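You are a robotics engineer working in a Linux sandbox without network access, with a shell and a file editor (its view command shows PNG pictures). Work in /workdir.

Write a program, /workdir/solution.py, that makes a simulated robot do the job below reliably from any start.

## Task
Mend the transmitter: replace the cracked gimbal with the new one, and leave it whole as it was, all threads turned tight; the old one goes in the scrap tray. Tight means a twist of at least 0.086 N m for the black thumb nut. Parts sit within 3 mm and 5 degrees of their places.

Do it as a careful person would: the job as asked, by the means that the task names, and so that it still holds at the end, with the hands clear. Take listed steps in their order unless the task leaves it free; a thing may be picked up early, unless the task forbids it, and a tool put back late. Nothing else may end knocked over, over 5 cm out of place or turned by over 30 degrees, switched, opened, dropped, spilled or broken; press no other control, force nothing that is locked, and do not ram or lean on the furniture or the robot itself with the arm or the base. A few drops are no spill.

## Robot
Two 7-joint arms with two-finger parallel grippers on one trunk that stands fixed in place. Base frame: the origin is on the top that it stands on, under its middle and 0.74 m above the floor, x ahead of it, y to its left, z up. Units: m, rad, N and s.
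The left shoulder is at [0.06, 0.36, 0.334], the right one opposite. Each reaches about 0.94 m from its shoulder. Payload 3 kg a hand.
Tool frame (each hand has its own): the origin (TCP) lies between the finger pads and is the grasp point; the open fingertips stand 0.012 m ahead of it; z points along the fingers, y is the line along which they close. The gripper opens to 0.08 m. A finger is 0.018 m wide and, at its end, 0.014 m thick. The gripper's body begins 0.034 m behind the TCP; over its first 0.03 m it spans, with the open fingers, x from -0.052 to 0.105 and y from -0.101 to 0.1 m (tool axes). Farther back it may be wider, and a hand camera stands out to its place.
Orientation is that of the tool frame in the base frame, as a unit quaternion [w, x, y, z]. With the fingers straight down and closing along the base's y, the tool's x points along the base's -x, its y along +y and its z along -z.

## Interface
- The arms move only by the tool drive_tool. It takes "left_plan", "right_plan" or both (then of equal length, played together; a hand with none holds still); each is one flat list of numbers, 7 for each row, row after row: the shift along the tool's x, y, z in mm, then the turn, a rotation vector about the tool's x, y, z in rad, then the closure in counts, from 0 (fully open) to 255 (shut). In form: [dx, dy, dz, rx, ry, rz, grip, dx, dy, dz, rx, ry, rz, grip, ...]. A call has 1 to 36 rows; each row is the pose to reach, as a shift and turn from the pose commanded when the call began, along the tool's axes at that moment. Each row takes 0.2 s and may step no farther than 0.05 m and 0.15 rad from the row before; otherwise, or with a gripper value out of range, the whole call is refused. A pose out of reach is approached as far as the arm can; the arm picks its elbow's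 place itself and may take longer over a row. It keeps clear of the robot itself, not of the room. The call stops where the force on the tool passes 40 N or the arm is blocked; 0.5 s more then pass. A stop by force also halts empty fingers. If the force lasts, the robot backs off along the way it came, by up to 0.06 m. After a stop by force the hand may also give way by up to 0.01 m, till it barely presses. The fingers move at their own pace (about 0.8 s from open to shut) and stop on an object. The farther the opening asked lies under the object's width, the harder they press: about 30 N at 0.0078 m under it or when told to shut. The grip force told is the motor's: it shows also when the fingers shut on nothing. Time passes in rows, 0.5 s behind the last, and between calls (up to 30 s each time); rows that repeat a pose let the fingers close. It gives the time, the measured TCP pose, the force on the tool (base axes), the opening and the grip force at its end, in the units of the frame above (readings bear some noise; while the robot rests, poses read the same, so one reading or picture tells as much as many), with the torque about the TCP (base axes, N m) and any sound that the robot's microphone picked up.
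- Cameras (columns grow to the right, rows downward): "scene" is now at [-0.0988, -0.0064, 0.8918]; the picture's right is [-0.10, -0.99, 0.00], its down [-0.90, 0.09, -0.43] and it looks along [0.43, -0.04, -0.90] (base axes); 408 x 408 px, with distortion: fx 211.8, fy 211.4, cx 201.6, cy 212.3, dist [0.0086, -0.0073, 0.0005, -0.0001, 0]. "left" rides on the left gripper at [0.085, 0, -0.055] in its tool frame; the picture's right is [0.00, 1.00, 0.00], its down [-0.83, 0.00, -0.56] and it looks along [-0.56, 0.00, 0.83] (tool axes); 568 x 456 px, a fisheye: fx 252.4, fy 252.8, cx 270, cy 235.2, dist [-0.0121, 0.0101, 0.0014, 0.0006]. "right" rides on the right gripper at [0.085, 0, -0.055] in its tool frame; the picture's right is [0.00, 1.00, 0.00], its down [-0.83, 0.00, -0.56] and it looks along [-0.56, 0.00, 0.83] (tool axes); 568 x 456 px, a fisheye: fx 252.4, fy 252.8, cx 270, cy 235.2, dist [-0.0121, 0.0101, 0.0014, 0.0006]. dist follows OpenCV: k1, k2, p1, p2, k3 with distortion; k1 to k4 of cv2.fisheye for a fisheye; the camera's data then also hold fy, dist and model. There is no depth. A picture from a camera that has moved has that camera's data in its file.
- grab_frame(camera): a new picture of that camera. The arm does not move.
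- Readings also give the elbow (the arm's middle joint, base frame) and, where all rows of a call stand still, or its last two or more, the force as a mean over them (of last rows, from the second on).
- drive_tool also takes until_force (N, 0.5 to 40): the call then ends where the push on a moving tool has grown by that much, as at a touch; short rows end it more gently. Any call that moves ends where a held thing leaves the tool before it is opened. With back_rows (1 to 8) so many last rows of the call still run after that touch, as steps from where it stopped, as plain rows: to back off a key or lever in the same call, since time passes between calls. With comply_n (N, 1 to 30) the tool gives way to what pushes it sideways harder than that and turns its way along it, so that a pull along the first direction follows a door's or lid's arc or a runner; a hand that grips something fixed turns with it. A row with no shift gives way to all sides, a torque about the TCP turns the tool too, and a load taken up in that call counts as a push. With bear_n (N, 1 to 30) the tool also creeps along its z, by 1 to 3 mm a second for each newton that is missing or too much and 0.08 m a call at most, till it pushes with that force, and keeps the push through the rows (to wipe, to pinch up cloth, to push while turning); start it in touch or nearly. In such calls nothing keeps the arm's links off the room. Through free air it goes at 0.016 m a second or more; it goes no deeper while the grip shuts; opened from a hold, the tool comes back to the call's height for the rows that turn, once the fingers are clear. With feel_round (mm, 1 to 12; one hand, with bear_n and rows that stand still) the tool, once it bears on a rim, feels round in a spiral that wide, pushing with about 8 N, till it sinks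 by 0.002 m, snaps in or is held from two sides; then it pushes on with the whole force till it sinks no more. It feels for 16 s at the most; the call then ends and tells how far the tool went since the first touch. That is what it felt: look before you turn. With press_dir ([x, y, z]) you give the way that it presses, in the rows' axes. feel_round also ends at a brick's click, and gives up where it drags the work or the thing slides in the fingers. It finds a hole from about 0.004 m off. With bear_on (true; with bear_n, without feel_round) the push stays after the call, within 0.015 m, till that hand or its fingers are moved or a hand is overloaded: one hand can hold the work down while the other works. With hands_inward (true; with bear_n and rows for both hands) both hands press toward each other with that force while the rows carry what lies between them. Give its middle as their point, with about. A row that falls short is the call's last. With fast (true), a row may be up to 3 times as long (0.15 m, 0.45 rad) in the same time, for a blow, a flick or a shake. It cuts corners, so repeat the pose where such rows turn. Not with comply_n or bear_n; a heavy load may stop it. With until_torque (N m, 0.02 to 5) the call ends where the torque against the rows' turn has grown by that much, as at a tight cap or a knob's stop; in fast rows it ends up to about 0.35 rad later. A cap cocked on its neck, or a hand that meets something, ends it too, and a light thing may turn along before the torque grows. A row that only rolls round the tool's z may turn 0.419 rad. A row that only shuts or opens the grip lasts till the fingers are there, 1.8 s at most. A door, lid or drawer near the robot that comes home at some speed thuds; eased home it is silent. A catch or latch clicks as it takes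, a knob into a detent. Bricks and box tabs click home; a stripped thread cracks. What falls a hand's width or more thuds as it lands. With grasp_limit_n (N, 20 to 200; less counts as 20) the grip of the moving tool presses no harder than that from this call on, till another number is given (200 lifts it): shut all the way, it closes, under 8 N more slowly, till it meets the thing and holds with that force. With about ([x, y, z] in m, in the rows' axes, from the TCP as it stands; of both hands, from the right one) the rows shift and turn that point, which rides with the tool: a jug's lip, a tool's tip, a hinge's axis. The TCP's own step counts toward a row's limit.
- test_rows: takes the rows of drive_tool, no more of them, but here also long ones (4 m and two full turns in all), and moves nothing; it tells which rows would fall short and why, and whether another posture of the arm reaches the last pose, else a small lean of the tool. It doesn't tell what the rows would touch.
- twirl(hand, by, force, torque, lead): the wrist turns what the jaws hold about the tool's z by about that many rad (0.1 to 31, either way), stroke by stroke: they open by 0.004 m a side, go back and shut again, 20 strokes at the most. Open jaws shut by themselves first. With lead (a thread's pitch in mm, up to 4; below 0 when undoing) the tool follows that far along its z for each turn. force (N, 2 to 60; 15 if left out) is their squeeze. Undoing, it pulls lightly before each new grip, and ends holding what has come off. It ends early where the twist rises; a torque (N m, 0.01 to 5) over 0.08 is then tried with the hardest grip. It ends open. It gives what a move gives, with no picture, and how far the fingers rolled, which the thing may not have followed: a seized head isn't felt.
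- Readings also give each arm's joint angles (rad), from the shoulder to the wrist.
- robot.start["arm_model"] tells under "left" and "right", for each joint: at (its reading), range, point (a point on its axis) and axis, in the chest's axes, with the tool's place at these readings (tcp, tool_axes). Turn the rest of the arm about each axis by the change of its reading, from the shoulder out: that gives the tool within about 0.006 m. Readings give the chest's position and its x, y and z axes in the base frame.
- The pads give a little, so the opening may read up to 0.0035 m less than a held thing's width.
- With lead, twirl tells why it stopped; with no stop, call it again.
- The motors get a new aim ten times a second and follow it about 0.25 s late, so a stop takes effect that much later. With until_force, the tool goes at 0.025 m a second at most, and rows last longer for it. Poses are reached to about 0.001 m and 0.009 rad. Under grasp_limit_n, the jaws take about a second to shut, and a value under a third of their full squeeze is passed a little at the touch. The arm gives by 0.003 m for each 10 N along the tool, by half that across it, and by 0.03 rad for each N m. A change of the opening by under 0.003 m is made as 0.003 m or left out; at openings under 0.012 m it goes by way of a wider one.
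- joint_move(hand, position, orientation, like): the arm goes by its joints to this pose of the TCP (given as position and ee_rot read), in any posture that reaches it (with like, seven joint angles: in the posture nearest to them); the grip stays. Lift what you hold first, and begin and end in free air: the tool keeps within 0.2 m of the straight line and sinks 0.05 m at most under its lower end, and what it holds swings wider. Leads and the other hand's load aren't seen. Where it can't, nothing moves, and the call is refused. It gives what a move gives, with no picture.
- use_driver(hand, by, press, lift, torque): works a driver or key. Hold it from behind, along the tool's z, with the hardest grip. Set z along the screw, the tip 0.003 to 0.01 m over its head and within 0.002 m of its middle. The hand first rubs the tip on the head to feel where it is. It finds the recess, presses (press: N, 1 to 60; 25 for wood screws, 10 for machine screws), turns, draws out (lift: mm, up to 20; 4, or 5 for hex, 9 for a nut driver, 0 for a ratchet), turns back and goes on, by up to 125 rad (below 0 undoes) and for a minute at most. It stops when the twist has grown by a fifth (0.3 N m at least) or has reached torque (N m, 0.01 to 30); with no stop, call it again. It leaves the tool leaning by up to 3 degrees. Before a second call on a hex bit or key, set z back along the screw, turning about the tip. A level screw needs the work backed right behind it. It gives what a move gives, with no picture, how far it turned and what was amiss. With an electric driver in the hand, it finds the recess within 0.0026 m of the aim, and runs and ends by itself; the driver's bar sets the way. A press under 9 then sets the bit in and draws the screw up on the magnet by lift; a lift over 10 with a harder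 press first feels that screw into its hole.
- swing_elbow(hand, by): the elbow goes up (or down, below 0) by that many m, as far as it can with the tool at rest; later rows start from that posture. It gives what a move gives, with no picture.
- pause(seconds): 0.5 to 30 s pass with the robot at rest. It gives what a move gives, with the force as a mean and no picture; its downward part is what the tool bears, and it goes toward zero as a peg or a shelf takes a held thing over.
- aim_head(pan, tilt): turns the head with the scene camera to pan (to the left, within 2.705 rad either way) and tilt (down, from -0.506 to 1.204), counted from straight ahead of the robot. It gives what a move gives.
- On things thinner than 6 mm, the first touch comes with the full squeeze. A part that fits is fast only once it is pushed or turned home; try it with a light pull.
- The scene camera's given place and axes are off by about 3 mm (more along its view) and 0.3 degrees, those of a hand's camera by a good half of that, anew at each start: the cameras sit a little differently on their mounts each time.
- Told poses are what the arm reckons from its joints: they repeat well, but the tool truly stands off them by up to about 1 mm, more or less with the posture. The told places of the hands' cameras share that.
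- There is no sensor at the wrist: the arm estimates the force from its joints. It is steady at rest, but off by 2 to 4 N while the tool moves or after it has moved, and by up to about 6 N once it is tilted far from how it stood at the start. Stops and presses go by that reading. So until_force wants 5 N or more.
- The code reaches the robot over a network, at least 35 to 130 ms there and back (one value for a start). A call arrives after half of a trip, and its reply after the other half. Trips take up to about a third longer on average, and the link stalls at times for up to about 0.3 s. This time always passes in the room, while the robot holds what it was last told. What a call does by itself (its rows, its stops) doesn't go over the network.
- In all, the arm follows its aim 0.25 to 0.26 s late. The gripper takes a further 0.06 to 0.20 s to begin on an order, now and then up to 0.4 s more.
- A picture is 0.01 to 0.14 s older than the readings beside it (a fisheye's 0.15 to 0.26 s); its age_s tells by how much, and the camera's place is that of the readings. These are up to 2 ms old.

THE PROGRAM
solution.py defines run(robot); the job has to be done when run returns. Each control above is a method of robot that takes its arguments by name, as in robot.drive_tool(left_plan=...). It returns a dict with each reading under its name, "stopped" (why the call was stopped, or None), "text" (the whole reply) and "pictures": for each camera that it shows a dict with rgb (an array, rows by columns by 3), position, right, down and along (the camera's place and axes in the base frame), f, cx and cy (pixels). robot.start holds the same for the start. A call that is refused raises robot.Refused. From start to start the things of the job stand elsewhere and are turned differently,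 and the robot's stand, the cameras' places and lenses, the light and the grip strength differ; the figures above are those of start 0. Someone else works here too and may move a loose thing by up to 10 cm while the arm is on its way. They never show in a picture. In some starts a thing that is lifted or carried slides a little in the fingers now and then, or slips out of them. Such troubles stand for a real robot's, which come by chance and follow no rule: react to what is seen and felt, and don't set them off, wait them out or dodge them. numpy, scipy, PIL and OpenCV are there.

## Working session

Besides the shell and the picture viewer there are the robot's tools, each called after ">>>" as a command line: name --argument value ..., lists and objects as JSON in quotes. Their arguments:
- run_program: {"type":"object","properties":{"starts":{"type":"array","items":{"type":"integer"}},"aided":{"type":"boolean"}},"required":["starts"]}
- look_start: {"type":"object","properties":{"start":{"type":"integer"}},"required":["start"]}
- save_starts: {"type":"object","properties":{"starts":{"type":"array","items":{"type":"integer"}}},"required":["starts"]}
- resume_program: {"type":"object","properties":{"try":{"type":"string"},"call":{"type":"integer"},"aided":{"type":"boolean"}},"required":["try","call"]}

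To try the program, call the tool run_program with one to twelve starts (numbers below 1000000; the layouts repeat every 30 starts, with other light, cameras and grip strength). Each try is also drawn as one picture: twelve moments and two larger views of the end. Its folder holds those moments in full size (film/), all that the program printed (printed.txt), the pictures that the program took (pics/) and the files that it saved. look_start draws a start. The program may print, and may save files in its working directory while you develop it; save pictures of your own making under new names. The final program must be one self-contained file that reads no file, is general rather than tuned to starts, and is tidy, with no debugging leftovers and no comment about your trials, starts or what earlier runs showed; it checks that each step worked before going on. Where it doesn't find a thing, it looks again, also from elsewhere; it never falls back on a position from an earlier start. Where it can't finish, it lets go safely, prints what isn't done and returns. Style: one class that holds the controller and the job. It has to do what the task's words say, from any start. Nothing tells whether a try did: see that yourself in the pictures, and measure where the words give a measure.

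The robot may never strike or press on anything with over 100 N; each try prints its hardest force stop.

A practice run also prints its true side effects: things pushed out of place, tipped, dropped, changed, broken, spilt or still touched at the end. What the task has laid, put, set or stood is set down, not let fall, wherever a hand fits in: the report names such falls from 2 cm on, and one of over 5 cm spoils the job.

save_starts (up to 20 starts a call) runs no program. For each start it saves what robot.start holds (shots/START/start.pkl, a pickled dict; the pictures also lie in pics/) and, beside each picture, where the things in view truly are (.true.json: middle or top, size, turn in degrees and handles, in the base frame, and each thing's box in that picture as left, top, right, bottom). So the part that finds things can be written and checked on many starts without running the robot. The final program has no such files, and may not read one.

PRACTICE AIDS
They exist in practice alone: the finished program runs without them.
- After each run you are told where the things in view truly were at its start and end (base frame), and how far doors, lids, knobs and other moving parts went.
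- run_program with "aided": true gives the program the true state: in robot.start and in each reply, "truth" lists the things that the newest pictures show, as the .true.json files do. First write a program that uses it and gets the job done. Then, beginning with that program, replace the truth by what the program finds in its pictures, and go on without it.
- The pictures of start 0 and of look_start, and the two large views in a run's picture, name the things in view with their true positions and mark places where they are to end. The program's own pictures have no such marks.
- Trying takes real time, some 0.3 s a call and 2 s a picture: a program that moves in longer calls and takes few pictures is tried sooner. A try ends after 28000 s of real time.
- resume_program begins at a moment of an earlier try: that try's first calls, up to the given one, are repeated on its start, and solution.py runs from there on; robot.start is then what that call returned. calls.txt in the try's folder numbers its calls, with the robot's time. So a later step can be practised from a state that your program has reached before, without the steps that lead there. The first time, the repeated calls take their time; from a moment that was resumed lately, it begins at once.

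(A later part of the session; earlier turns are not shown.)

```bash
cd /workdir; cat > survey.py <<'E'
import json,pickle,numpy as np,collections
from PIL import Image
allt=collections.defaultdict(dict)
ims=[]
for k in range(30):
    s=pickle.load(open(f'shots/{k}/start.pkl','rb'))
    c=s['pictures']['scene']
    print(k,c['position'],c['along'],c['rgb'].shape,c['f'],s.get('head pan, tilt'),s['left_position'],s['right_position'],s['chest position'])
    c=s['pictures']['left']; print('    ',c['rgb'].shape,c['f'],c.get('model'),c['position']-np.array(s['left_position']),c['along'], s['arm_model']['left']['point'][0], list(s['pictures']))
    ims.append(Image.fromarray(s['pictures']['scene']['rgb']).resize((320,320)))
    for cam in s['pictures']:
        for t in json.load(open(f'shots/{k}/pics/000_{cam}.true.json'))['things']:
            if 'centre' in t: allt[t['name']].setdefault(k,set()).add((tuple(t['centre']),t['yaw'],tuple(t['size'])))
for n,d in allt.items():
    print(n)
    inv=collections.defaultdict(list)
    for k,v in d.items():
        for x in v: inv[x].append(k)
    for x,ks in inv.items(): print('   ',x,ks)
M=Image.new('RGB',(320*6,320*5))
for i,im in enumerate(ims): M.paste(im,(320*(i%6),320*(i//6)))
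M.save('pics/all.png')
E
python survey.py
```

```text
0 [-0.0988 -0.0064  0.8918] [ 0.4315 -0.0443 -0.901 ] (408, 408, 3) 211.8 [-0.103, 1.122] [0.5468, 0.2112, 0.2925] [0.6257, -0.2781, 0.2639] [0.0, 0.0001, 0.3339]
     (456, 568, 3) 252.4 fisheye [-0.0847  0.0004  0.0543] [ 0.5602  0.0024 -0.8283] [0.06, 0.36, 0.0] ['scene', 'right', 'left']
1 [-0.2287  0.3035  0.8235] [ 0.5243 -0.469  -0.7107] (408, 408, 3) 406.0 None [0.5319, 0.1748, 0.2724] [0.4951, -0.3555, 0.3318] [0.0001, 0.0, 0.3341]
     (456, 568, 3) 252.4 fisheye [-0.0855  0.0005  0.0544] [ 5.626e-01  8.000e-04 -8.267e-01] [0.06, 0.36, 0.0] ['scene', 'right', 'left']
2 [0.1281 0.5869 0.7967] [ 0.172  -0.6448 -0.7447] (408, 408, 3) 455.4 None [0.4729, 0.2211, 0.2979] [0.6492, -0.1903, 0.2931] [0.0, -0.0001, 0.3341]
     (456, 568, 3) 252.4 fisheye [-0.0853  0.0005  0.0544] [ 5.614e-01 -2.000e-04 -8.275e-01] [0.06, 0.36, 0.0] ['scene', 'right', 'left']
3 [-0.0516 -0.2503  0.9254] [ 0.3852  0.3423 -0.857 ] (408, 408, 3) 372.6 None [0.5109, 0.4229, 0.2571] [0.681, -0.1186, 0.2684] [-0.0001, -0.0001, 0.334]
     (456, 568, 3) 252.4 fisheye [-8.44e-02 -1.00e-04  5.44e-02] [ 0.562   0.0016 -0.8272] [0.06, 0.36, 0.0] ['scene', 'right', 'left']
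4 [-0.1236  0.2707  0.8919] [ 0.4524 -0.39   -0.802 ] (408, 408, 3) 515.6 None [0.6187, 0.172, 0.314] [0.4791, -0.2896, 0.3004] [-0.0002, -0.0001, 0.334]
     (456, 568, 3) 252.4 fisheye [-0.0844 -0.0004  0.0539] [ 5.635e-01 -3.000e-04 -8.261e-01] [0.06, 0.36, 0.0] ['scene', 'right', 'left']
5 [-0.1073 -0.1105  1.3433] [ 0.2625  0.0172 -0.9648] (408, 408, 3) 561.7 None [0.6465, 0.0371, 0.338] [0.382, -0.3594, 0.3237] [0.0001, 0.0, 0.334]
     (456, 568, 3) 252.4 fisheye [-0.0854  0.0004  0.0543] [ 0.563  -0.0011 -0.8264] [0.06, 0.36, 0.0] ['scene', 'right', 'left']
6 [-0.0935  0.1859  1.3183] [ 0.2153 -0.1285 -0.9681] (408, 408, 3) 561.7 None [0.4448, 0.267, 0.3242] [0.5714, -0.1384, 0.3602] [0.0001, 0.0, 0.334]
     (456, 568, 3) 252.4 fisheye [-0.0844  0.0008  0.0533] [ 0.5638 -0.0017 -0.8259] [0.06, 0.36, 0.0] ['scene', 'right', 'left']
7 [ 0.09   -0.1141  1.0571] [ 0.1307  0.0264 -0.9911] (408, 408, 3) 452.6 None [0.6152, 0.1329, 0.3572] [0.4489, -0.3343, 0.3367] [0.0001, -0.0001, 0.334]
     (456, 568, 3) 252.4 fisheye [-0.085  -0.0012  0.0536] [ 0.5617  0.     -0.8273] [0.06, 0.36, 0.0] ['scene', 'right', 'left']
8 [0.0434 0.9089 0.3611] [ 0.4472 -0.8752 -0.1844] (408, 408, 3) 518.8 None [0.5809, 0.3623, 0.2845] [0.4935, -0.2043, 0.3008] [-0.0, 0.0001, 0.3341]
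     (456, 568, 3) 252.4 fisheye [-0.0842  0.001   0.0538] [ 5.639e-01 -3.000e-04 -8.258e-01] [0.06, 0.36, 0.0] ['scene', 'right', 'left']
9 [0.0825 0.7064 0.6028] [ 0.3276 -0.8018 -0.4998] (408, 408, 3) 561.7 None [0.5026, 0.1461, 0.3321] [0.4918, -0.2534, 0.2601] [0.0001, 0.0001, 0.3342]
     (456, 568, 3) 252.4 fisheye [-0.0859 -0.0001  0.0537] [ 0.5646  0.0038 -0.8254] [0.06, 0.36, 0.0] ['scene', 'right', 'left']
10 [-0.1196 -0.398   0.7982] [ 0.3836  0.6131 -0.6906] (408, 408, 3) 508.2 None [0.483, 0.467, 0.2884] [0.5782, -0.1173, 0.3584] [-0.0001, 0.0001, 0.334]
     (456, 568, 3) 252.4 fisheye [-0.0841 -0.0007  0.0535] [ 0.5613 -0.0023 -0.8276] [0.06, 0.36, 0.0] ['scene', 'right', 'left']
11 [0.0296 0.6447 0.7484] [ 0.3911 -0.6608 -0.6406] (408, 408, 3) 561.7 None [0.4589, 0.2764, 0.3428] [0.6729, -0.1777, 0.2759] [-0.0001, -0.0001, 0.334]
     (456, 568, 3) 252.4 fisheye [-0.0856  0.0005  0.0542] [ 0.5624  0.0025 -0.8268] [0.06, 0.36, 0.0] ['scene', 'right', 'left']
12 [0.0847 0.6669 0.6608] [ 0.2828 -0.7686 -0.5738] (408, 408, 3) 495.4 None [0.4927, 0.211, 0.2806] [0.6177, -0.1971, 0.2893] [-0.0001, -0.0, 0.3339]
     (456, 568, 3) 252.4 fisheye [-0.0854 -0.0005  0.0542] [ 0.5613  0.0025 -0.8276] [0.06, 0.36, 0.0] ['scene', 'right', 'left']
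13 [-0.1055  0.0083  0.8866] [ 0.3491  0.0534 -0.9356] (408, 408, 3) 197.8 [0.152, 1.21] [0.4999, 0.4487, 0.32] [0.5924, 0.021, 0.3143] [-0.0001, -0.0002, 0.3341]
     (456, 568, 3) 252.4 fisheye [-0.0846  0.0007  0.0538] [ 5.634e-01  3.000e-04 -8.262e-01] [0.06, 0.36, 0.0] ['scene', 'right', 'left']
14 [-0.0434  0.0689  0.9622] [ 0.3317 -0.0195 -0.9432] (408, 408, 3) 497.1 None [0.5053, 0.2955, 0.2686] [0.4624, -0.1471, 0.2656] [-0.0001, -0.0, 0.334]
     (456, 568, 3) 252.4 fisheye [-0.0843  0.0005  0.0541] [ 0.5627  0.0009 -0.8266] [0.06, 0.36, 0.0] ['scene', 'right', 'left']
15 [-0.1045 -0.1391  1.3087] [ 0.2804  0.1274 -0.9514] (408, 408, 3) 561.7 None [0.5232, 0.2397, 0.2877] [0.6713, -0.149, 0.3201] [0.0001, -0.0, 0.334]
     (456, 568, 3) 252.4 fisheye [-0.0846  0.      0.0544] [ 0.5628 -0.0009 -0.8266] [0.06, 0.36, 0.0] ['scene', 'right', 'left']
16 [ 0.1375 -0.5481  0.7117] [ 0.3285  0.6171 -0.715 ] (408, 408, 3) 560.9 None [0.4663, 0.3793, 0.3057] [0.6036, -0.1124, 0.3028] [-0.0001, -0.0002, 0.3339]
     (456, 568, 3) 252.4 fisheye [-0.0847 -0.0007  0.0542] [ 5.621e-01 -4.000e-04 -8.271e-01] [0.06, 0.36, 0.0] ['scene', 'right', 'left']
17 [0.0305 0.1369 1.0218] [ 0.2952 -0.1417 -0.9449] (408, 408, 3) 383.5 None [0.5349, 0.3578, 0.351] [0.5913, -0.1674, 0.3196] [0.0001, -0.0, 0.334]
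     (456, 568, 3) 252.4 fisheye [-0.086  -0.0003  0.0535] [ 0.5635 -0.0017 -0.8261] [0.06, 0.36, 0.0] ['scene', 'right', 'left']
18 [-0.024  -0.1347  0.9732] [ 0.2905  0.2097 -0.9336] (408, 408, 3) 389.9 None [0.4682, 0.2966, 0.2921] [0.5756, -0.1801, 0.3007] [0.0, 0.0001, 0.3342]
     (456, 568, 3) 252.4 fisheye [-0.0843  0.0003  0.0546] [ 5.604e-01  3.000e-04 -8.282e-01] [0.06, 0.36, 0.0] ['scene', 'right', 'left']
19 [-0.0954 -0.0014  0.8945] [ 0.473  -0.0103 -0.881 ] (408, 408, 3) 193.8 [-0.021, 1.079] [0.5253, 0.1646, 0.2865] [0.5522, -0.3262, 0.3002] [0.0, -0.0001, 0.334]
     (456, 568, 3) 252.4 fisheye [-0.0844 -0.0002  0.0542] [ 5.626e-01  3.000e-04 -8.267e-01] [0.06, 0.36, 0.0] ['scene', 'right', 'left']
20 [0.1295 0.7236 0.5097] [ 0.2641 -0.8685 -0.4194] (408, 408, 3) 465.8 None [0.5075, 0.232, 0.279] [0.5643, -0.133, 0.2707] [-0.0, 0.0001, 0.3342]
     (456, 568, 3) 252.4 fisheye [-0.0846 -0.0009  0.0538] [ 5.622e-01  1.000e-04 -8.270e-01] [0.06, 0.36, 0.0] ['scene', 'right', 'left']
21 [ 0.0597 -0.6579  0.6417] [ 0.4261  0.724  -0.5424] (408, 408, 3) 561.7 None [0.5789, 0.2774, 0.3217] [0.5841, -0.1854, 0.2712] [-0.0, -0.0001, 0.3341]
     (456, 568, 3) 252.4 fisheye [-0.0854  0.0005  0.0541] [ 0.5614  0.0018 -0.8275] [0.06, 0.36, 0.0] ['scene', 'right', 'left']
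22 [0.0762 0.8754 0.3753] [ 0.3846 -0.8958 -0.2227] (408, 408, 3) 545.8 None [0.5639, 0.2892, 0.3207] [0.5339, -0.1912, 0.306] [0.0, -0.0002, 0.3341]
     (456, 568, 3) 252.4 fisheye [-0.0863  0.0003  0.0536] [ 5.621e-01  3.000e-04 -8.271e-01] [0.06, 0.36, 0.0] ['scene', 'right', 'left']
23 [-9.660e-02  2.000e-04  8.934e-01] [ 0.4583  0.0019 -0.8888] (408, 408, 3) 204.5 [0.003, 1.094] [0.511, 0.4385, 0.2803] [0.5562, -0.0641, 0.3294] [0.0001, -0.0, 0.3341]
     (456, 568, 3) 252.4 fisheye [-0.0849 -0.0007  0.0539] [ 0.5624  0.0012 -0.8269] [0.06, 0.36, 0.0] ['scene', 'right', 'left']
24 [ 0.1507 -0.7132  0.7476] [ 0.3227  0.7038 -0.6329] (408, 408, 3) 518.3 None [0.5612, 0.1751, 0.3283] [0.5705, -0.3015, 0.3571] [0.0001, 0.0001, 0.3339]
     (456, 568, 3) 252.4 fisheye [-0.0848 -0.0007  0.0542] [ 5.635e-01 -3.000e-04 -8.262e-01] [0.06, 0.36, 0.0] ['scene', 'right', 'left']
25 [0.1551 0.7956 0.6894] [ 0.2787 -0.8034 -0.5262] (408, 408, 3) 418.0 None [0.5865, 0.338, 0.3587] [0.5173, -0.1977, 0.3463] [0.0, -0.0002, 0.3342]
     (456, 568, 3) 252.4 fisheye [-0.0845 -0.0006  0.0542] [ 0.5624  0.0018 -0.8269] [0.06, 0.36, 0.0] ['scene', 'right', 'left']
26 [0.0993 0.8203 0.4778] [ 0.3465 -0.8715 -0.3471] (408, 408, 3) 561.7 None [0.4963, 0.2881, 0.3584] [0.5682, -0.2295, 0.2648] [0.0, -0.0001, 0.3339]
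     (456, 568, 3) 252.4 fisheye [-0.0858  0.0005  0.0542] [ 0.562  -0.0019 -0.8272] [0.06, 0.36, 0.0] ['scene', 'right', 'left']
27 [ 0.033  -0.0346  1.0291] [ 0.2716  0.0749 -0.9595] (408, 408, 3) 367.2 None [0.5932, 0.3623, 0.2688] [0.4997, -0.1402, 0.3301] [-0.0001, 0.0, 0.334]
     (456, 568, 3) 252.4 fisheye [-0.0859  0.0005  0.0543] [ 5.609e-01  5.000e-04 -8.279e-01] [0.06, 0.36, 0.0] ['scene', 'right', 'left']
28 [-0.3101 -0.3365  1.083 ] [ 0.4899  0.4424 -0.7512] (408, 408, 3) 561.7 None [0.4322, 0.4987, 0.3115] [0.5226, 0.0603, 0.3568] [0.0001, 0.0001, 0.3339]
     (456, 568, 3) 252.4 fisheye [-0.0842  0.0005  0.0541] [ 5.610e-01 -1.000e-04 -8.278e-01] [0.06, 0.36, 0.0] ['scene', 'right', 'left']
29 [-0.1185 -0.3633  0.7526] [ 0.4151  0.6082 -0.6766] (408, 408, 3) 464.1 None [0.4858, 0.4713, 0.311] [0.4852, 0.0007, 0.2624] [-0.0001, 0.0001, 0.3341]
     (456, 568, 3) 252.4 fisheye [-0.0842  0.0004  0.054 ] [ 5.633e-01 -3.000e-04 -8.262e-01] [0.06, 0.36, 0.0] ['scene', 'right', 'left']
new gimbal
    ((0.178, -0.128, 0.042), -90.0, (0.05, 0.05, 0.063)) [0]
    ((0.155, -0.186, 0.042), -133.0, (0.05, 0.05, 0.063)) [1]
    ((0.219, -0.17, 0.042), 117.0, (0.05, 0.05, 0.063)) [2]
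    ((0.181, -0.069, 0.04), -126.0, (0.05, 0.05, 0.063)) [3]
    ((0.197, -0.135, 0.042), 142.0, (0.05, 0.05, 0.063)) [4]
    ((0.175, -0.222, 0.038), 20.0, (0.05, 0.05, 0.063)) [5]
    ((0.182, 0.179, 0.042), 128.0, (0.05, 0.05, 0.063)) [6]
    ((0.179, -0.198, 0.039), 170.0, (0.05, 0.05, 0.063)) [7]
    ((0.216, -0.177, 0.042), 25.0, (0.05, 0.05, 0.063)) [8]
    ((0.176, -0.184, 0.039), 127.0, (0.05, 0.05, 0.063)) [9]
    ((0.172, -0.07, 0.037), -83.0, (0.05, 0.05, 0.063)) [10]
    ((0.208, -0.108, 0.042), -4.0, (0.05, 0.05, 0.063)) [11]
    ((0.237, -0.121, 0.042), -134.0, (0.05, 0.05, 0.063)) [12]
    ((0.155, -0.038, 0.042), -102.0, (0.05, 0.05, 0.063)) [13]
    ((0.231, -0.116, 0.042), 101.0, (0.05, 0.05, 0.063)) [14]
    ((0.228, -0.078, 0.042), -90.0, (0.05, 0.05, 0.063)) [15]
    ((0.22, -0.06, 0.042), -42.0, (0.05, 0.05, 0.063)) [16]
    ((0.212, -0.09, 0.042), 21.0, (0.05, 0.05, 0.063)) [17]
    ((0.201, -0.142, 0.042), 90.0, (0.05, 0.05, 0.063)) [18]
    ((0.151, -0.191, 0.042), -54.0, (0.05, 0.05, 0.063)) [19]
    ((0.224, -0.133, 0.042), -165.0, (0.05, 0.05, 0.063)) [20]
    ((0.229, -0.167, 0.042), -127.0, (0.05, 0.05, 0.063)) [21]
    ((0.176, -0.1, 0.039), 137.0, (0.05, 0.05, 0.063)) [22]
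    ((0.2, -0.035, 0.042), 29.0, (0.05, 0.05, 0.063)) [23]
    ((0.217, -0.183, 0.042), 143.0, (0.05, 0.05, 0.063)) [24]
    ((0.224, -0.124, 0.042), 145.0, (0.05, 0.05, 0.063)) [25]
    ((0.205, -0.102, 0.042), 0.0, (0.05, 0.05, 0.063)) [26]
    ((0.215, -0.158, 0.042), -68.0, (0.05, 0.05, 0.063)) [27]
    ((0.224, -0.034, 0.042), -127.0, (0.05, 0.05, 0.063)) [28]
    ((0.207, -0.073, 0.042), -6.0, (0.05, 0.05, 0.063)) [29]
right gimbal
    ((0.228, -0.016, 0.048), -90.0, (0.05, 0.05, 0.063)) [0, 1, 6, 19]
    ((0.278, 0.034, 0.048), -90.0, (0.05, 0.05, 0.063)) [2, 8, 11, 12, 14, 15, 17, 18, 20, 21, 22, 25, 26, 27]
    ((0.278, 0.084, 0.048), -90.0, (0.05, 0.05, 0.063)) [3, 10, 16, 23]
    ((0.278, -0.016, 0.048), -90.0, (0.05, 0.05, 0.063)) [4, 9, 24]
    ((0.278, -0.066, 0.048), -90.0, (0.05, 0.05, 0.063)) [5, 7]
    ((0.228, 0.084, 0.048), -90.0, (0.05, 0.05, 0.063)) [13]
    ((0.278, 0.134, 0.048), -90.0, (0.05, 0.05, 0.063)) [28, 29]
white face shell
    ((0.22, 0.03, 0.05), -90.0, (0.172, 0.126, 0.031)) [0, 1, 6, 19]
    ((0.27, 0.08, 0.05), -90.0, (0.172, 0.126, 0.031)) [2, 8, 11, 12, 14, 15, 17, 18, 20, 21, 22, 25, 26, 27]
    ((0.27, 0.13, 0.05), -90.0, (0.172, 0.126, 0.031)) [3, 10, 16, 23]
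    ((0.27, 0.03, 0.05), -90.0, (0.172, 0.126, 0.031)) [4, 9, 24]
    ((0.27, -0.02, 0.05), -90.0, (0.172, 0.126, 0.031)) [5, 7]
    ((0.22, 0.13, 0.05), -90.0, (0.172, 0.126, 0.031)) [13]
    ((0.27, 0.18, 0.05), -90.0, (0.172, 0.126, 0.031)) [28, 29]
cracked gimbal
    ((0.228, 0.076, 0.048), -90.0, (0.05, 0.05, 0.063)) [0, 1, 6, 19]
    ((0.278, 0.126, 0.048), -90.0, (0.05, 0.05, 0.063)) [2, 8, 11, 12, 14, 15, 17, 18, 20, 21, 22, 25, 26, 27]
    ((0.278, 0.176, 0.048), -90.0, (0.05, 0.05, 0.063)) [3, 10, 16, 23]
    ((0.278, 0.076, 0.048), -90.0, (0.05, 0.05, 0.063)) [4, 9, 24]
    ((0.278, 0.026, 0.048), -90.0, (0.05, 0.05, 0.063)) [5, 7]
    ((0.228, 0.176, 0.048), -90.0, (0.05, 0.05, 0.063)) [13]
    ((0.278, 0.226, 0.048), -90.0, (0.05, 0.05, 0.063)) [28, 29]
transmitter leaflet
    ((0.516, -0.065, 0.133), -92.0, (0.42, 0.193, 0.265)) [0]
    ((0.517, 0.033, 0.133), -87.0, (0.42, 0.193, 0.265)) [1]
    ((0.586, 0.018, 0.133), -95.0, (0.42, 0.193, 0.265)) [2]
    ((0.607, 0.098, 0.133), -88.0, (0.42, 0.193, 0.265)) [3]
    ((0.579, 0.041, 0.133), -84.0, (0.42, 0.193, 0.265)) [4]
    ((0.576, -0.052, 0.133), -95.0, (0.42, 0.193, 0.265)) [5]
    ((0.533, 0.085, 0.133), -94.0, (0.42, 0.193, 0.265)) [6]
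    ((0.591, 0.018, 0.133), -85.0, (0.42, 0.193, 0.265)) [7]
    ((0.591, 0.079, 0.133), -90.0, (0.42, 0.193, 0.265)) [8]
    ((0.566, 0.085, 0.133), -93.0, (0.42, 0.193, 0.265)) [9]
    ((0.599, 0.122, 0.133), -94.0, (0.42, 0.193, 0.265)) [10]
    ((0.581, 0.1, 0.133), -98.0, (0.42, 0.193, 0.265)) [11]
    ((0.594, -0.008, 0.133), -95.0, (0.42, 0.193, 0.265)) [12]
    ((0.527, 0.068, 0.133), -83.0, (0.42, 0.193, 0.265)) [13]
    ((0.603, 0.055, 0.133), -92.0, (0.42, 0.193, 0.265)) [14]
    ((0.579, 0.013, 0.133), -86.0, (0.42, 0.193, 0.265)) [15]
    ((0.591, 0.076, 0.133), -85.0, (0.42, 0.193, 0.265)) [16]
    ((0.587, 0.091, 0.133), -89.0, (0.42, 0.193, 0.265)) [17]
    ((0.572, 0.154, 0.133), -91.0, (0.42, 0.193, 0.265)) [18]
    ((0.548, 0.034, 0.133), -95.0, (0.42, 0.193, 0.265)) [19]
    ((0.578, 0.002, 0.133), -92.0, (0.42, 0.193, 0.265)) [20]
    ((0.613, 0.044, 0.133), -91.0, (0.42, 0.193, 0.265)) [21]
    ((0.583, 0.131, 0.133), -95.0, (0.42, 0.193, 0.265)) [22]
    ((0.605, 0.113, 0.133), -85.0, (0.42, 0.193, 0.265)) [23]
    ((0.579, 0.097, 0.133), -83.0, (0.42, 0.193, 0.265)) [24]
    ((0.583, 0.038, 0.133), -97.0, (0.42, 0.193, 0.265)) [25]
    ((0.583, 0.046, 0.133), -98.0, (0.42, 0.193, 0.265)) [26]
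    ((0.571, 0.062, 0.133), -86.0, (0.42, 0.193, 0.265)) [27]
    ((0.584, 0.072, 0.133), -94.0, (0.42, 0.193, 0.265)) [28]
    ((0.578, 0.11, 0.133), -84.0, (0.42, 0.193, 0.265)) [29]
orange fuse
    ((0.347, 0.445, 0.02), -90.0, (0.029, 0.009, 0.033)) [0, 1, 6, 19]
    ((0.397, 0.495, 0.02), -90.0, (0.029, 0.009, 0.033)) [2, 8, 11, 12, 14, 15, 17, 18, 20, 21, 22, 25, 26, 27]
    ((0.397, 0.545, 0.02), -90.0, (0.029, 0.009, 0.033)) [3, 10, 16, 23]
    ((0.397, 0.445, 0.02), -90.0, (0.029, 0.009, 0.033)) [9, 24]
    ((0.347, 0.545, 0.02), -90.0, (0.029, 0.009, 0.033)) [13]
    ((0.397, 0.595, 0.02), -90.0, (0.029, 0.009, 0.033)) [28, 29]
scrap tray
    ((0.286, -0.21, 0.024), -90.0, (0.1, 0.1, 0.028)) [0, 1, 19]
    ((0.336, -0.16, 0.024), -90.0, (0.1, 0.1, 0.028)) [2, 8, 11, 12, 14, 17, 18, 20, 21, 22, 25, 26, 27]
    ((0.336, -0.21, 0.024), -90.0, (0.1, 0.1, 0.028)) [4, 9, 24]
    ((0.336, -0.26, 0.024), -90.0, (0.1, 0.1, 0.028)) [5, 7]
    ((0.286, -0.11, 0.024), -90.0, (0.1, 0.1, 0.028)) [13]
    ((0.336, -0.11, 0.024), -90.0, (0.1, 0.1, 0.028)) [16, 23]
    ((0.336, -0.06, 0.024), -90.0, (0.1, 0.1, 0.028)) [28, 29]
green repair board
    ((0.265, 0.03, 0.01), -90.0, (0.6, 0.25, 0.02)) [0, 1, 6, 19]
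    ((0.315, 0.08, 0.01), -90.0, (0.6, 0.25, 0.02)) [2, 8, 11, 12, 14, 15, 18, 20, 26, 27]
    ((0.315, 0.03, 0.01), -90.0, (0.6, 0.25, 0.02)) [9, 24]
    ((0.315, 0.13, 0.01), -90.0, (0.6, 0.25, 0.02)) [16, 23]
    ((0.315, 0.18, 0.01), -90.0, (0.6, 0.25, 0.02)) [29]
blue pack lid
    ((0.277, 0.435, 0.017), -90.0, (0.142, 0.053, 0.034)) [0, 1, 6]
    ((0.327, 0.485, 0.017), -90.0, (0.142, 0.053, 0.034)) [2, 8, 11, 12, 14, 15, 17, 18, 20, 22, 26, 27]
    ((0.327, 0.535, 0.017), -90.0, (0.142, 0.053, 0.034)) [3, 10, 16, 23]
    ((0.277, 0.535, 0.017), -90.0, (0.142, 0.053, 0.034)) [13]
    ((0.327, 0.585, 0.017), -90.0, (0.142, 0.053, 0.034)) [28, 29]
black thumb nut
    ((0.176, 0.096, 0.058), -90.0, (0.017, 0.017, 0.012)) [1, 6]
    ((0.176, -0.036, 0.058), -90.0, (0.017, 0.017, 0.012)) [1, 6]
    ((0.226, 0.146, 0.058), -90.0, (0.017, 0.017, 0.012)) [2, 8, 11, 12, 14, 15, 17, 18, 20, 21, 22, 25, 26, 27]
    ((0.226, 0.014, 0.058), -90.0, (0.017, 0.017, 0.012)) [2, 8, 11, 12, 14, 15, 17, 18, 20, 21, 22, 25, 26, 27]
    ((0.226, 0.196, 0.058), -90.0, (0.017, 0.017, 0.012)) [3, 10, 16]
    ((0.226, 0.064, 0.058), -90.0, (0.017, 0.017, 0.012)) [3, 10, 16]
    ((0.226, 0.096, 0.058), -90.0, (0.017, 0.017, 0.012)) [4, 9, 24]
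    ((0.226, -0.036, 0.058), -90.0, (0.017, 0.017, 0.012)) [4, 9, 24]
    ((0.226, 0.046, 0.058), -90.0, (0.017, 0.017, 0.012)) [5, 7]
    ((0.226, -0.086, 0.058), -90.0, (0.017, 0.017, 0.012)) [5, 7]
    ((0.226, 0.114, 0.058), -90.0, (0.017, 0.017, 0.012)) [28, 29]
    ((0.226, 0.246, 0.058), -90.0, (0.017, 0.017, 0.012)) [28, 29]
transmitter lower shell
    ((0.234, 0.03, 0.036), -90.0, (0.172, 0.154, 0.051)) [1, 6, 19]
    ((0.284, 0.08, 0.036), -90.0, (0.172, 0.154, 0.051)) [2, 11, 12, 14, 15, 18, 20]
    ((0.284, 0.03, 0.036), -90.0, (0.172, 0.154, 0.051)) [9]
    ((0.284, 0.18, 0.036), -90.0, (0.172, 0.154, 0.051)) [29]
gimbal clamp
    ((0.278, 0.08, 0.053), -90.0, (0.15, 0.056, 0.014)) [2, 8, 11, 12, 14, 15, 17, 18, 20, 22, 25, 26, 27]
    ((0.278, 0.13, 0.053), -90.0, (0.15, 0.056, 0.014)) [3, 10, 16, 23]
    ((0.278, 0.03, 0.053), -90.0, (0.15, 0.056, 0.014)) [4, 9, 24]
    ((0.228, 0.03, 0.053), -90.0, (0.15, 0.056, 0.014)) [6]
    ((0.278, -0.02, 0.053), -90.0, (0.15, 0.056, 0.014)) [7]
    ((0.278, 0.18, 0.053), -90.0, (0.15, 0.056, 0.014)) [28, 29]
battery pack leaflet
    ((0.553, 0.72, 0.133), -90.0, (0.42, 0.193, 0.265)) [3, 23]
    ((0.504, 0.62, 0.133), -90.0, (0.42, 0.193, 0.265)) [6]
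    ((0.554, 0.67, 0.133), -90.0, (0.42, 0.193, 0.265)) [8, 17, 25]
    ((0.554, 0.72, 0.133), -90.0, (0.42, 0.193, 0.265)) [10, 16]
    ((0.503, 0.72, 0.133), -90.0, (0.42, 0.193, 0.265)) [13]
    ((0.553, 0.67, 0.133), -90.0, (0.42, 0.193, 0.265)) [14, 27]
    ((0.554, 0.77, 0.133), -90.0, (0.42, 0.193, 0.265)) [28, 29]
gold thumb nut
    ((0.342, 0.658, 0.006), -90.0, (0.017, 0.017, 0.012)) [3, 10, 13, 23]
    ((0.392, 0.658, 0.006), -90.0, (0.017, 0.017, 0.012)) [3, 10, 16, 23]
    ((0.342, 0.558, 0.006), -90.0, (0.017, 0.017, 0.012)) [6]
    ((0.342, 0.608, 0.006), -90.0, (0.017, 0.017, 0.012)) [8, 27]
    ((0.392, 0.608, 0.006), -90.0, (0.017, 0.017, 0.012)) [8, 17, 18, 27]
    ((0.292, 0.658, 0.006), -90.0, (0.017, 0.017, 0.012)) [13]
    ((0.342, 0.708, 0.006), -90.0, (0.017, 0.017, 0.012)) [28]
    ((0.392, 0.708, 0.006), -90.0, (0.017, 0.017, 0.012)) [28, 29]
grey cell spacer
    ((0.24, 0.535, 0.01), -90.0, (0.142, 0.053, 0.02)) [3, 10, 16, 23]
    ((0.19, 0.435, 0.01), -90.0, (0.142, 0.053, 0.02)) [6]
    ((0.19, 0.535, 0.01), -90.0, (0.142, 0.053, 0.02)) [13]
    ((0.24, 0.485, 0.01), -90.0, (0.142, 0.053, 0.02)) [14, 18]
    ((0.24, 0.585, 0.01), -90.0, (0.142, 0.053, 0.02)) [28]
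copper bus plate
    ((0.36, 0.727, 0.006), -90.0, (0.042, 0.042, 0.012)) [3, 10, 23]
```

View /workdir/pics/all.png

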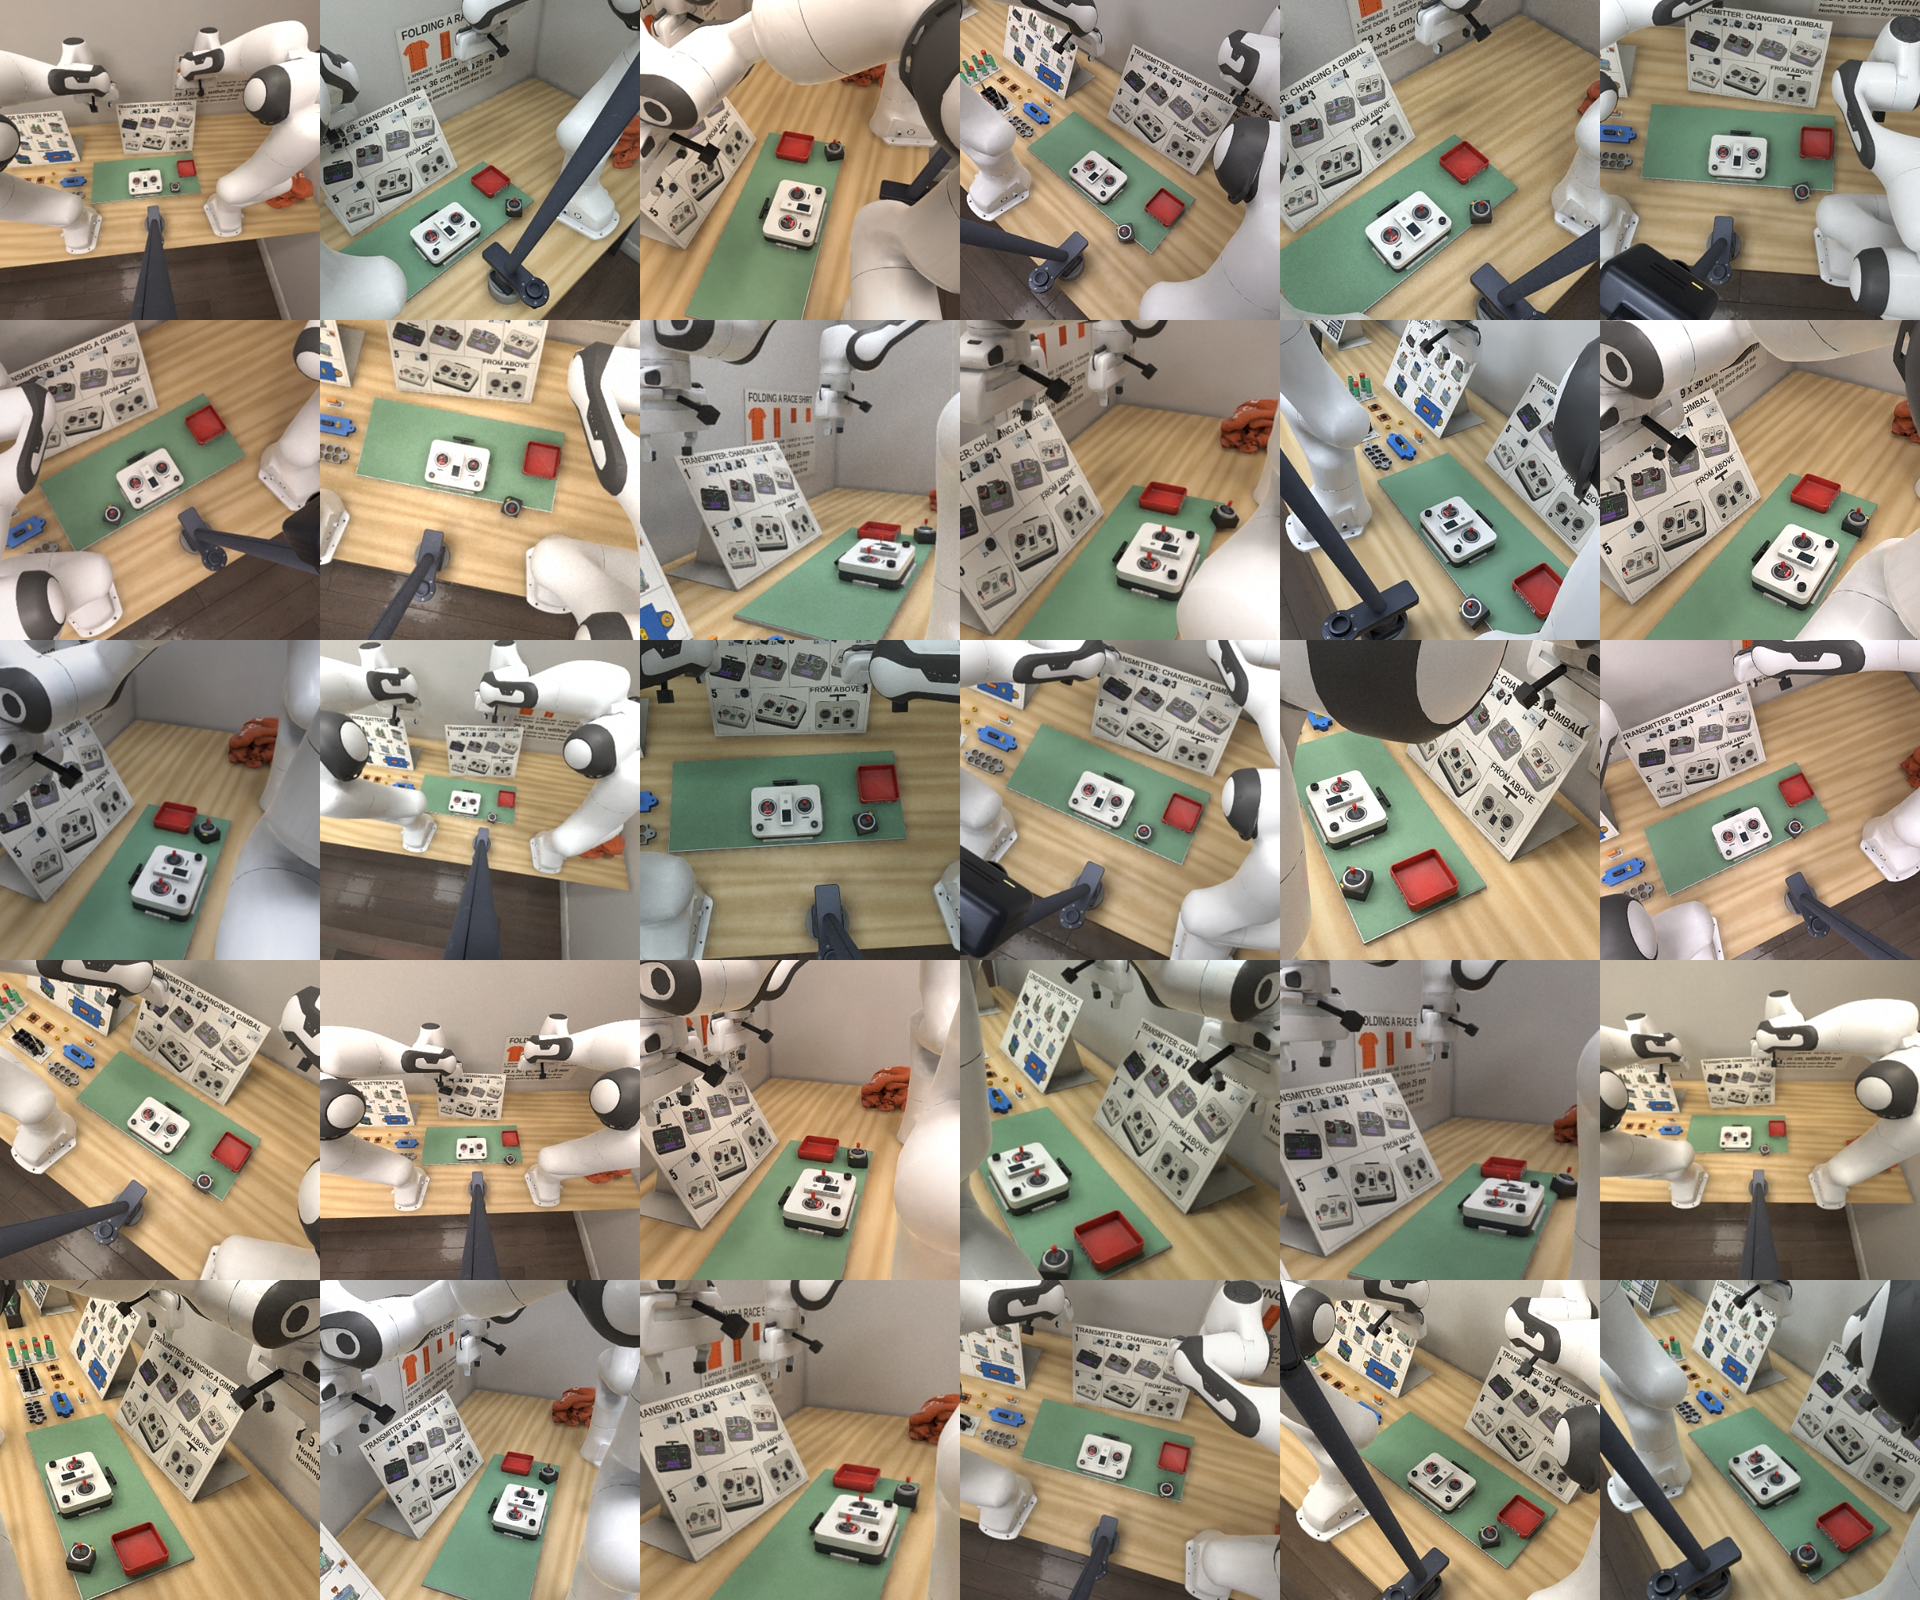

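```bash
cd /workdir; mkdir -p dev; cat > dev/base.py <<'E'
import numpy as np, pickle
from scipy.spatial.transform import Rotation as Rot
DOWN=np.diag([-1.,1,-1])
def Rz(a): return Rot.from_euler('z',a).as_matrix()
def Ry(a): return Rot.from_euler('y',a).as_matrix()
def tool(yaw=0,pitch=0): return Rz(np.radians(yaw))@Ry(np.radians(pitch))@DOWN
class B:
    def __init__(s,robot):
        s.r=robot; s.last=robot.start; s.grip={'left':0,'right':0}; s.n=0
    def pose(s,h):
        q=s.last[h+'_ee_rot']
        return np.array(s.last[h+'_position'],float), Rot.from_quat([q[1],q[2],q[3],q[0]]).as_matrix()
    def call(s,name,h=None,**k):
        o=getattr(s.r,name)(**k)
        if 'left_position' in o: s.last=o
        h=h or k.get('hand')
        if h and 'left_position' in o:
            print(name,h,'t',o['t'],'p',o[h+'_position'],'q',o[h+'_ee_rot'],'F',o[h+'_contact_force'],'T',o[h+'_ft_torque'],'gap',o[h+'_finger_gap'],o[h+'_grip_force'],'stop',o['stopped'])
        ex=[l for l in o['text'].split('\n') if not l.startswith(('left_','right_','chest','t:','head'))]
        if ex: print('    ',ex)
        return o
    def move(s,h,p,R=None,grip=None,v=0.03,w=0.12,hold=0,**k):
        p0,R0=s.pose(h)
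        if R is None: R=R0
        if grip is not None: s.grip[h]=grip
        d=R0.T@(np.array(p)-p0); rv=Rot.from_matrix(R0.T@R).as_rotvec()
        n=max(1,int(np.ceil(max(np.linalg.norm(d)/v,np.linalg.norm(rv)/w))))
        m=min(n,36-hold)
        rows=[[*(d*1000*i/n),*(rv*i/n),s.grip[h]] for i in range(1,m+1)]
        rows+=rows[-1:]*hold
        o=s.call('drive_tool',h,**{h+'_plan':[float(x) for r in rows for x in r]},**k)
        if m<n and not o['stopped']: return s.move(h,p,R,None,v,w,hold,**k)
        return o
    def setgap(s,h,gap,**k):
        s.grip[h]=float(np.clip(255*(1-gap/0.08),0,255))
        return s.call('drive_tool',h,**{h+'_plan':[0,0,0,0,0,0,s.grip[h]]},**k)
    def pic(s,h,name=None):
        o=s.r.grab_frame(camera=h); c=o['pictures'][h]
        c=dict(c); c['truth']=o.get('truth'); c['read']={k:v for k,v in s.last.items() if k not in('pictures','truth')}
        s.n+=1
        pickle.dump(c,open(f'{name or "p%02d"%s.n}.pkl','wb'))
        return c
    def cam_at(s,h,pos,R):
        s.move(h,np.array(pos)-R@np.array([0.085,0,-0.055]),R)
E
cat dev/base.py - > solution.py <<'E'
def run(robot):
    b=B(robot)
    print(robot.start.keys())
    b.move('left',[0.35,0.33,0.32],tool())
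    b.move('right',[0.60,-0.25,0.33],tool())
    b.move('right',[0.36,-0.2,0.32],tool())
    for y in (-0.12,0.02,0.16):
        h='right' if y<0.1 else 'left'
        if h=='left': b.move('right',[0.33,-0.25,0.25],tool())
        b.cam_at(h,[0.42,y,0.27],tool(0,-15)); b.pic(h)
        b.cam_at(h,[0.37,y,0.17],tool(0,-15)); b.pic(h)
    h='left'
    b.move(h,[0.30,0.08,0.20],tool()); b.pic(h)
    b.move(h,[0.28,0.08,0.11],tool()); b.pic(h)
    b.cam_at(h,[0.27,0.08,0.2],tool(0,30)); b.pic(h)
    o=robot.grab_frame(camera='scene'); print(o.keys(), o['text'])
    b.move(h,[0.30,0.33,0.25],tool())
    h='right'
    b.move(h,[0.24,-0.17,0.16],tool()); b.pic(h)
    b.move(h,[0.23,-0.17,0.10],tool()); b.pic(h)
    b.move(h,[0.22,-0.17,0.10],tool(-80)); b.pic(h)
    b.move(h,[0.22,-0.17,0.10],tool(-150)); b.pic(h)
    print(b.last['text'])
E
```

```text
(no output)
```

>>> run_program --starts '[2]' --aided true

```text
start 2: the program ran to its end; ended at 33 s after 32 calls; force stops 0; side effects: none; picture: runs/004_start2/film.png
truly, at the start (base frame, m): new gimbal middle [0.219, -0.17, 0.042], turned 117.0 degrees; right gimbal middle [0.278, 0.034, 0.048], turned -90.0 degrees; gimbal clamp middle [0.278, 0.08, 0.053], turned -90.0 degrees; white face shell middle [0.27, 0.08, 0.05], turned -90.0 degrees; black thumb nut middle [0.226, 0.146, 0.058], turned -90.0 degrees; black thumb nut middle [0.226, 0.014, 0.058], turned -90.0 degrees; cracked gimbal middle [0.278, 0.126, 0.048], turned -90.0 degrees; scrap tray top [0.336, -0.16, 0.014], turned 90.0 degrees; transmitter leaflet middle [0.586, 0.018, 0.133], turned -95.0 degrees; green repair board middle [0.315, 0.08, 0.01], turned -90.0 degrees; transmitter lower shell middle [0.284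, 0.08, 0.036], turned -90.0 degrees; orange fuse middle [0.397, 0.495, 0.02], turned -90.0 degrees; blue pack lid middle [0.327, 0.485, 0.017], turned -90.0 degrees; scrap tray middle [0.336, -0.16, 0.024], turned -90.0 degrees
truly, at the end (base frame, m): new gimbal middle [0.219, -0.17, 0.042], turned 117.0 degrees; right gimbal middle [0.278, 0.034, 0.048], turned -90.0 degrees; gimbal clamp middle [0.278, 0.08, 0.053], turned -90.0 degrees; white face shell middle [0.27, 0.08, 0.05], turned -90.0 degrees; black thumb nut middle [0.226, 0.146, 0.058], turned -90.0 degrees; black thumb nut middle [0.226, 0.014, 0.058], turned -90.0 degrees; cracked gimbal middle [0.278, 0.126, 0.048], turned -90.0 degrees; scrap tray top [0.336, -0.16, 0.014], turned 90.0 degrees; scrap tray middle [0.336, -0.16, 0.024], turned -90.0 degrees; transmitter lower shell middle [0.284, 0.08, 0.036], turned -90.0 degrees; green repair board middle [0.315, 0.08, 0.01], turned -90.0 degrees; blue pack lid middle [0.327, 0.485, 0.017], turned -90.0 degrees; orange fuse middle [0.397, 0.495, 0.02], turned -90.0 degrees; grey cell spacer middle [0.24, 0.485, 0.01], turned -90.0 degrees; transmitter leaflet middle [0.586, 0.018, 0.133], turned -95.0 degrees
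 0.08 0.2 stop None
     ["left joints allow a turn about the tool's z of: [5.061, -1.571]"]
dict_keys(['stopped', 'text', 'taken', 'truth', 'pictures']) taken
drive_tool left t 26.4 p [0.3009, 0.3294, 0.2506] q [-0.003, 0.003, 1.0, 0.0] F [-0.9, -2.0, 1.3] T [0.26, -0.21, -0.23] gap 0.08 0.0 stop None
     ["left joints allow a turn about the tool's z of: [3.142, -1.571]"]
drive_tool right t 28.4 p [0.2404, -0.1707, 0.1606] q [-0.002, 0.002, 1.0, -0.001] F [-1.0, 0.5, -0.4] T [0.17, -0.11, 0.14] gap 0.08 0.0 stop None
     ["right joints allow a turn about the tool's z of: [2.094, -3.665]"]
drive_tool right t 29.7 p [0.2311, -0.1685, 0.0996] q [-0.002, 0.0, 1.0, 0.002] F [-0.5, -0.9, 0.7] T [0.26, 0.0, 0.06] gap 0.08 0.1 stop None
     ["right joints allow a turn about the tool's z of: [2.094, -3.491]"]
drive_tool right t 30.7 p [0.2298, -0.1679, 0.0997] q [-0.002, 0.055, 0.998, 0.002] F [-0.1, -0.2, -1.0] T [0.24, 0.09, 0.12] gap 0.08 0.0 stop None
     ['right hand out of reach, approached as far as the arm can: row 2 (row 2: joint 4 at its end (1 is at the shoulder); short by 0.003 m and 0.122 rad)', "right joints allow a turn about the tool's z of: [1.92, -3.665]"]
drive_tool right t 32.8 p [0.2279, -0.1668, 0.0993] q [0.0, 0.403, 0.915, 0.001] F [-0.8, -0.9, -0.4] T [0.37, -0.08, 0.11] gap 0.08 0.0 stop None
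     ['right hand out of reach, approached as far as the arm can: row 7 (row 7: joint 4 at its end (1 is at the shoulder); short by 0.002 m and 0.122 rad)', "right joints allow a turn about the tool's z of: [1.222, -4.363]"]
t: 32.8
left_position: [0.3011, 0.3294, 0.2502]
left_ee_rot: [-0.002, 0.001, 1.0, 0.0]
left_contact_force: [0.8, -2.3, 1.2]
left_ft_torque: [0.23, 0.07, -0.26]
left_finger_gap: 0.08
left_grip_force: 0.1
left_joint angles: [-0.496, -1.19, 0.717, 3.032, 0.691, 1.278, -0.422]
left_elbow: [-0.152, 0.184, 0.509]
right_position: [0.2279, -0.1668, 0.0993]
right_ee_rot: [0.0, 0.403, 0.915, 0.001]
right_contact_force: [-0.8, -0.9, -0.4]
right_ft_torque: [0.37, -0.08, 0.11]
right_finger_gap: 0.08
right_grip_force: 0.0
right_joint angles: [-0.147, -1.23, 1.616, 3.035, 1.58, 1.227, 0.794]
right_elbow: [-0.2238, -0.2351, 0.436]
right hand out of reach, approached as far as the arm can: row 7 (row 7: joint 4 at its end (1 is at the shoulder); short by 0.002 m and 0.122 rad)
right joints allow a turn about the tool's z of: [1.222, -4.363]
chest position: [0.0, -0.0001, 0.3341]
chest axes: [[1.0, 0.0, 0.0], [0.0, 1.0, 0.0], [0.0, 0.0, 1.0]]
```

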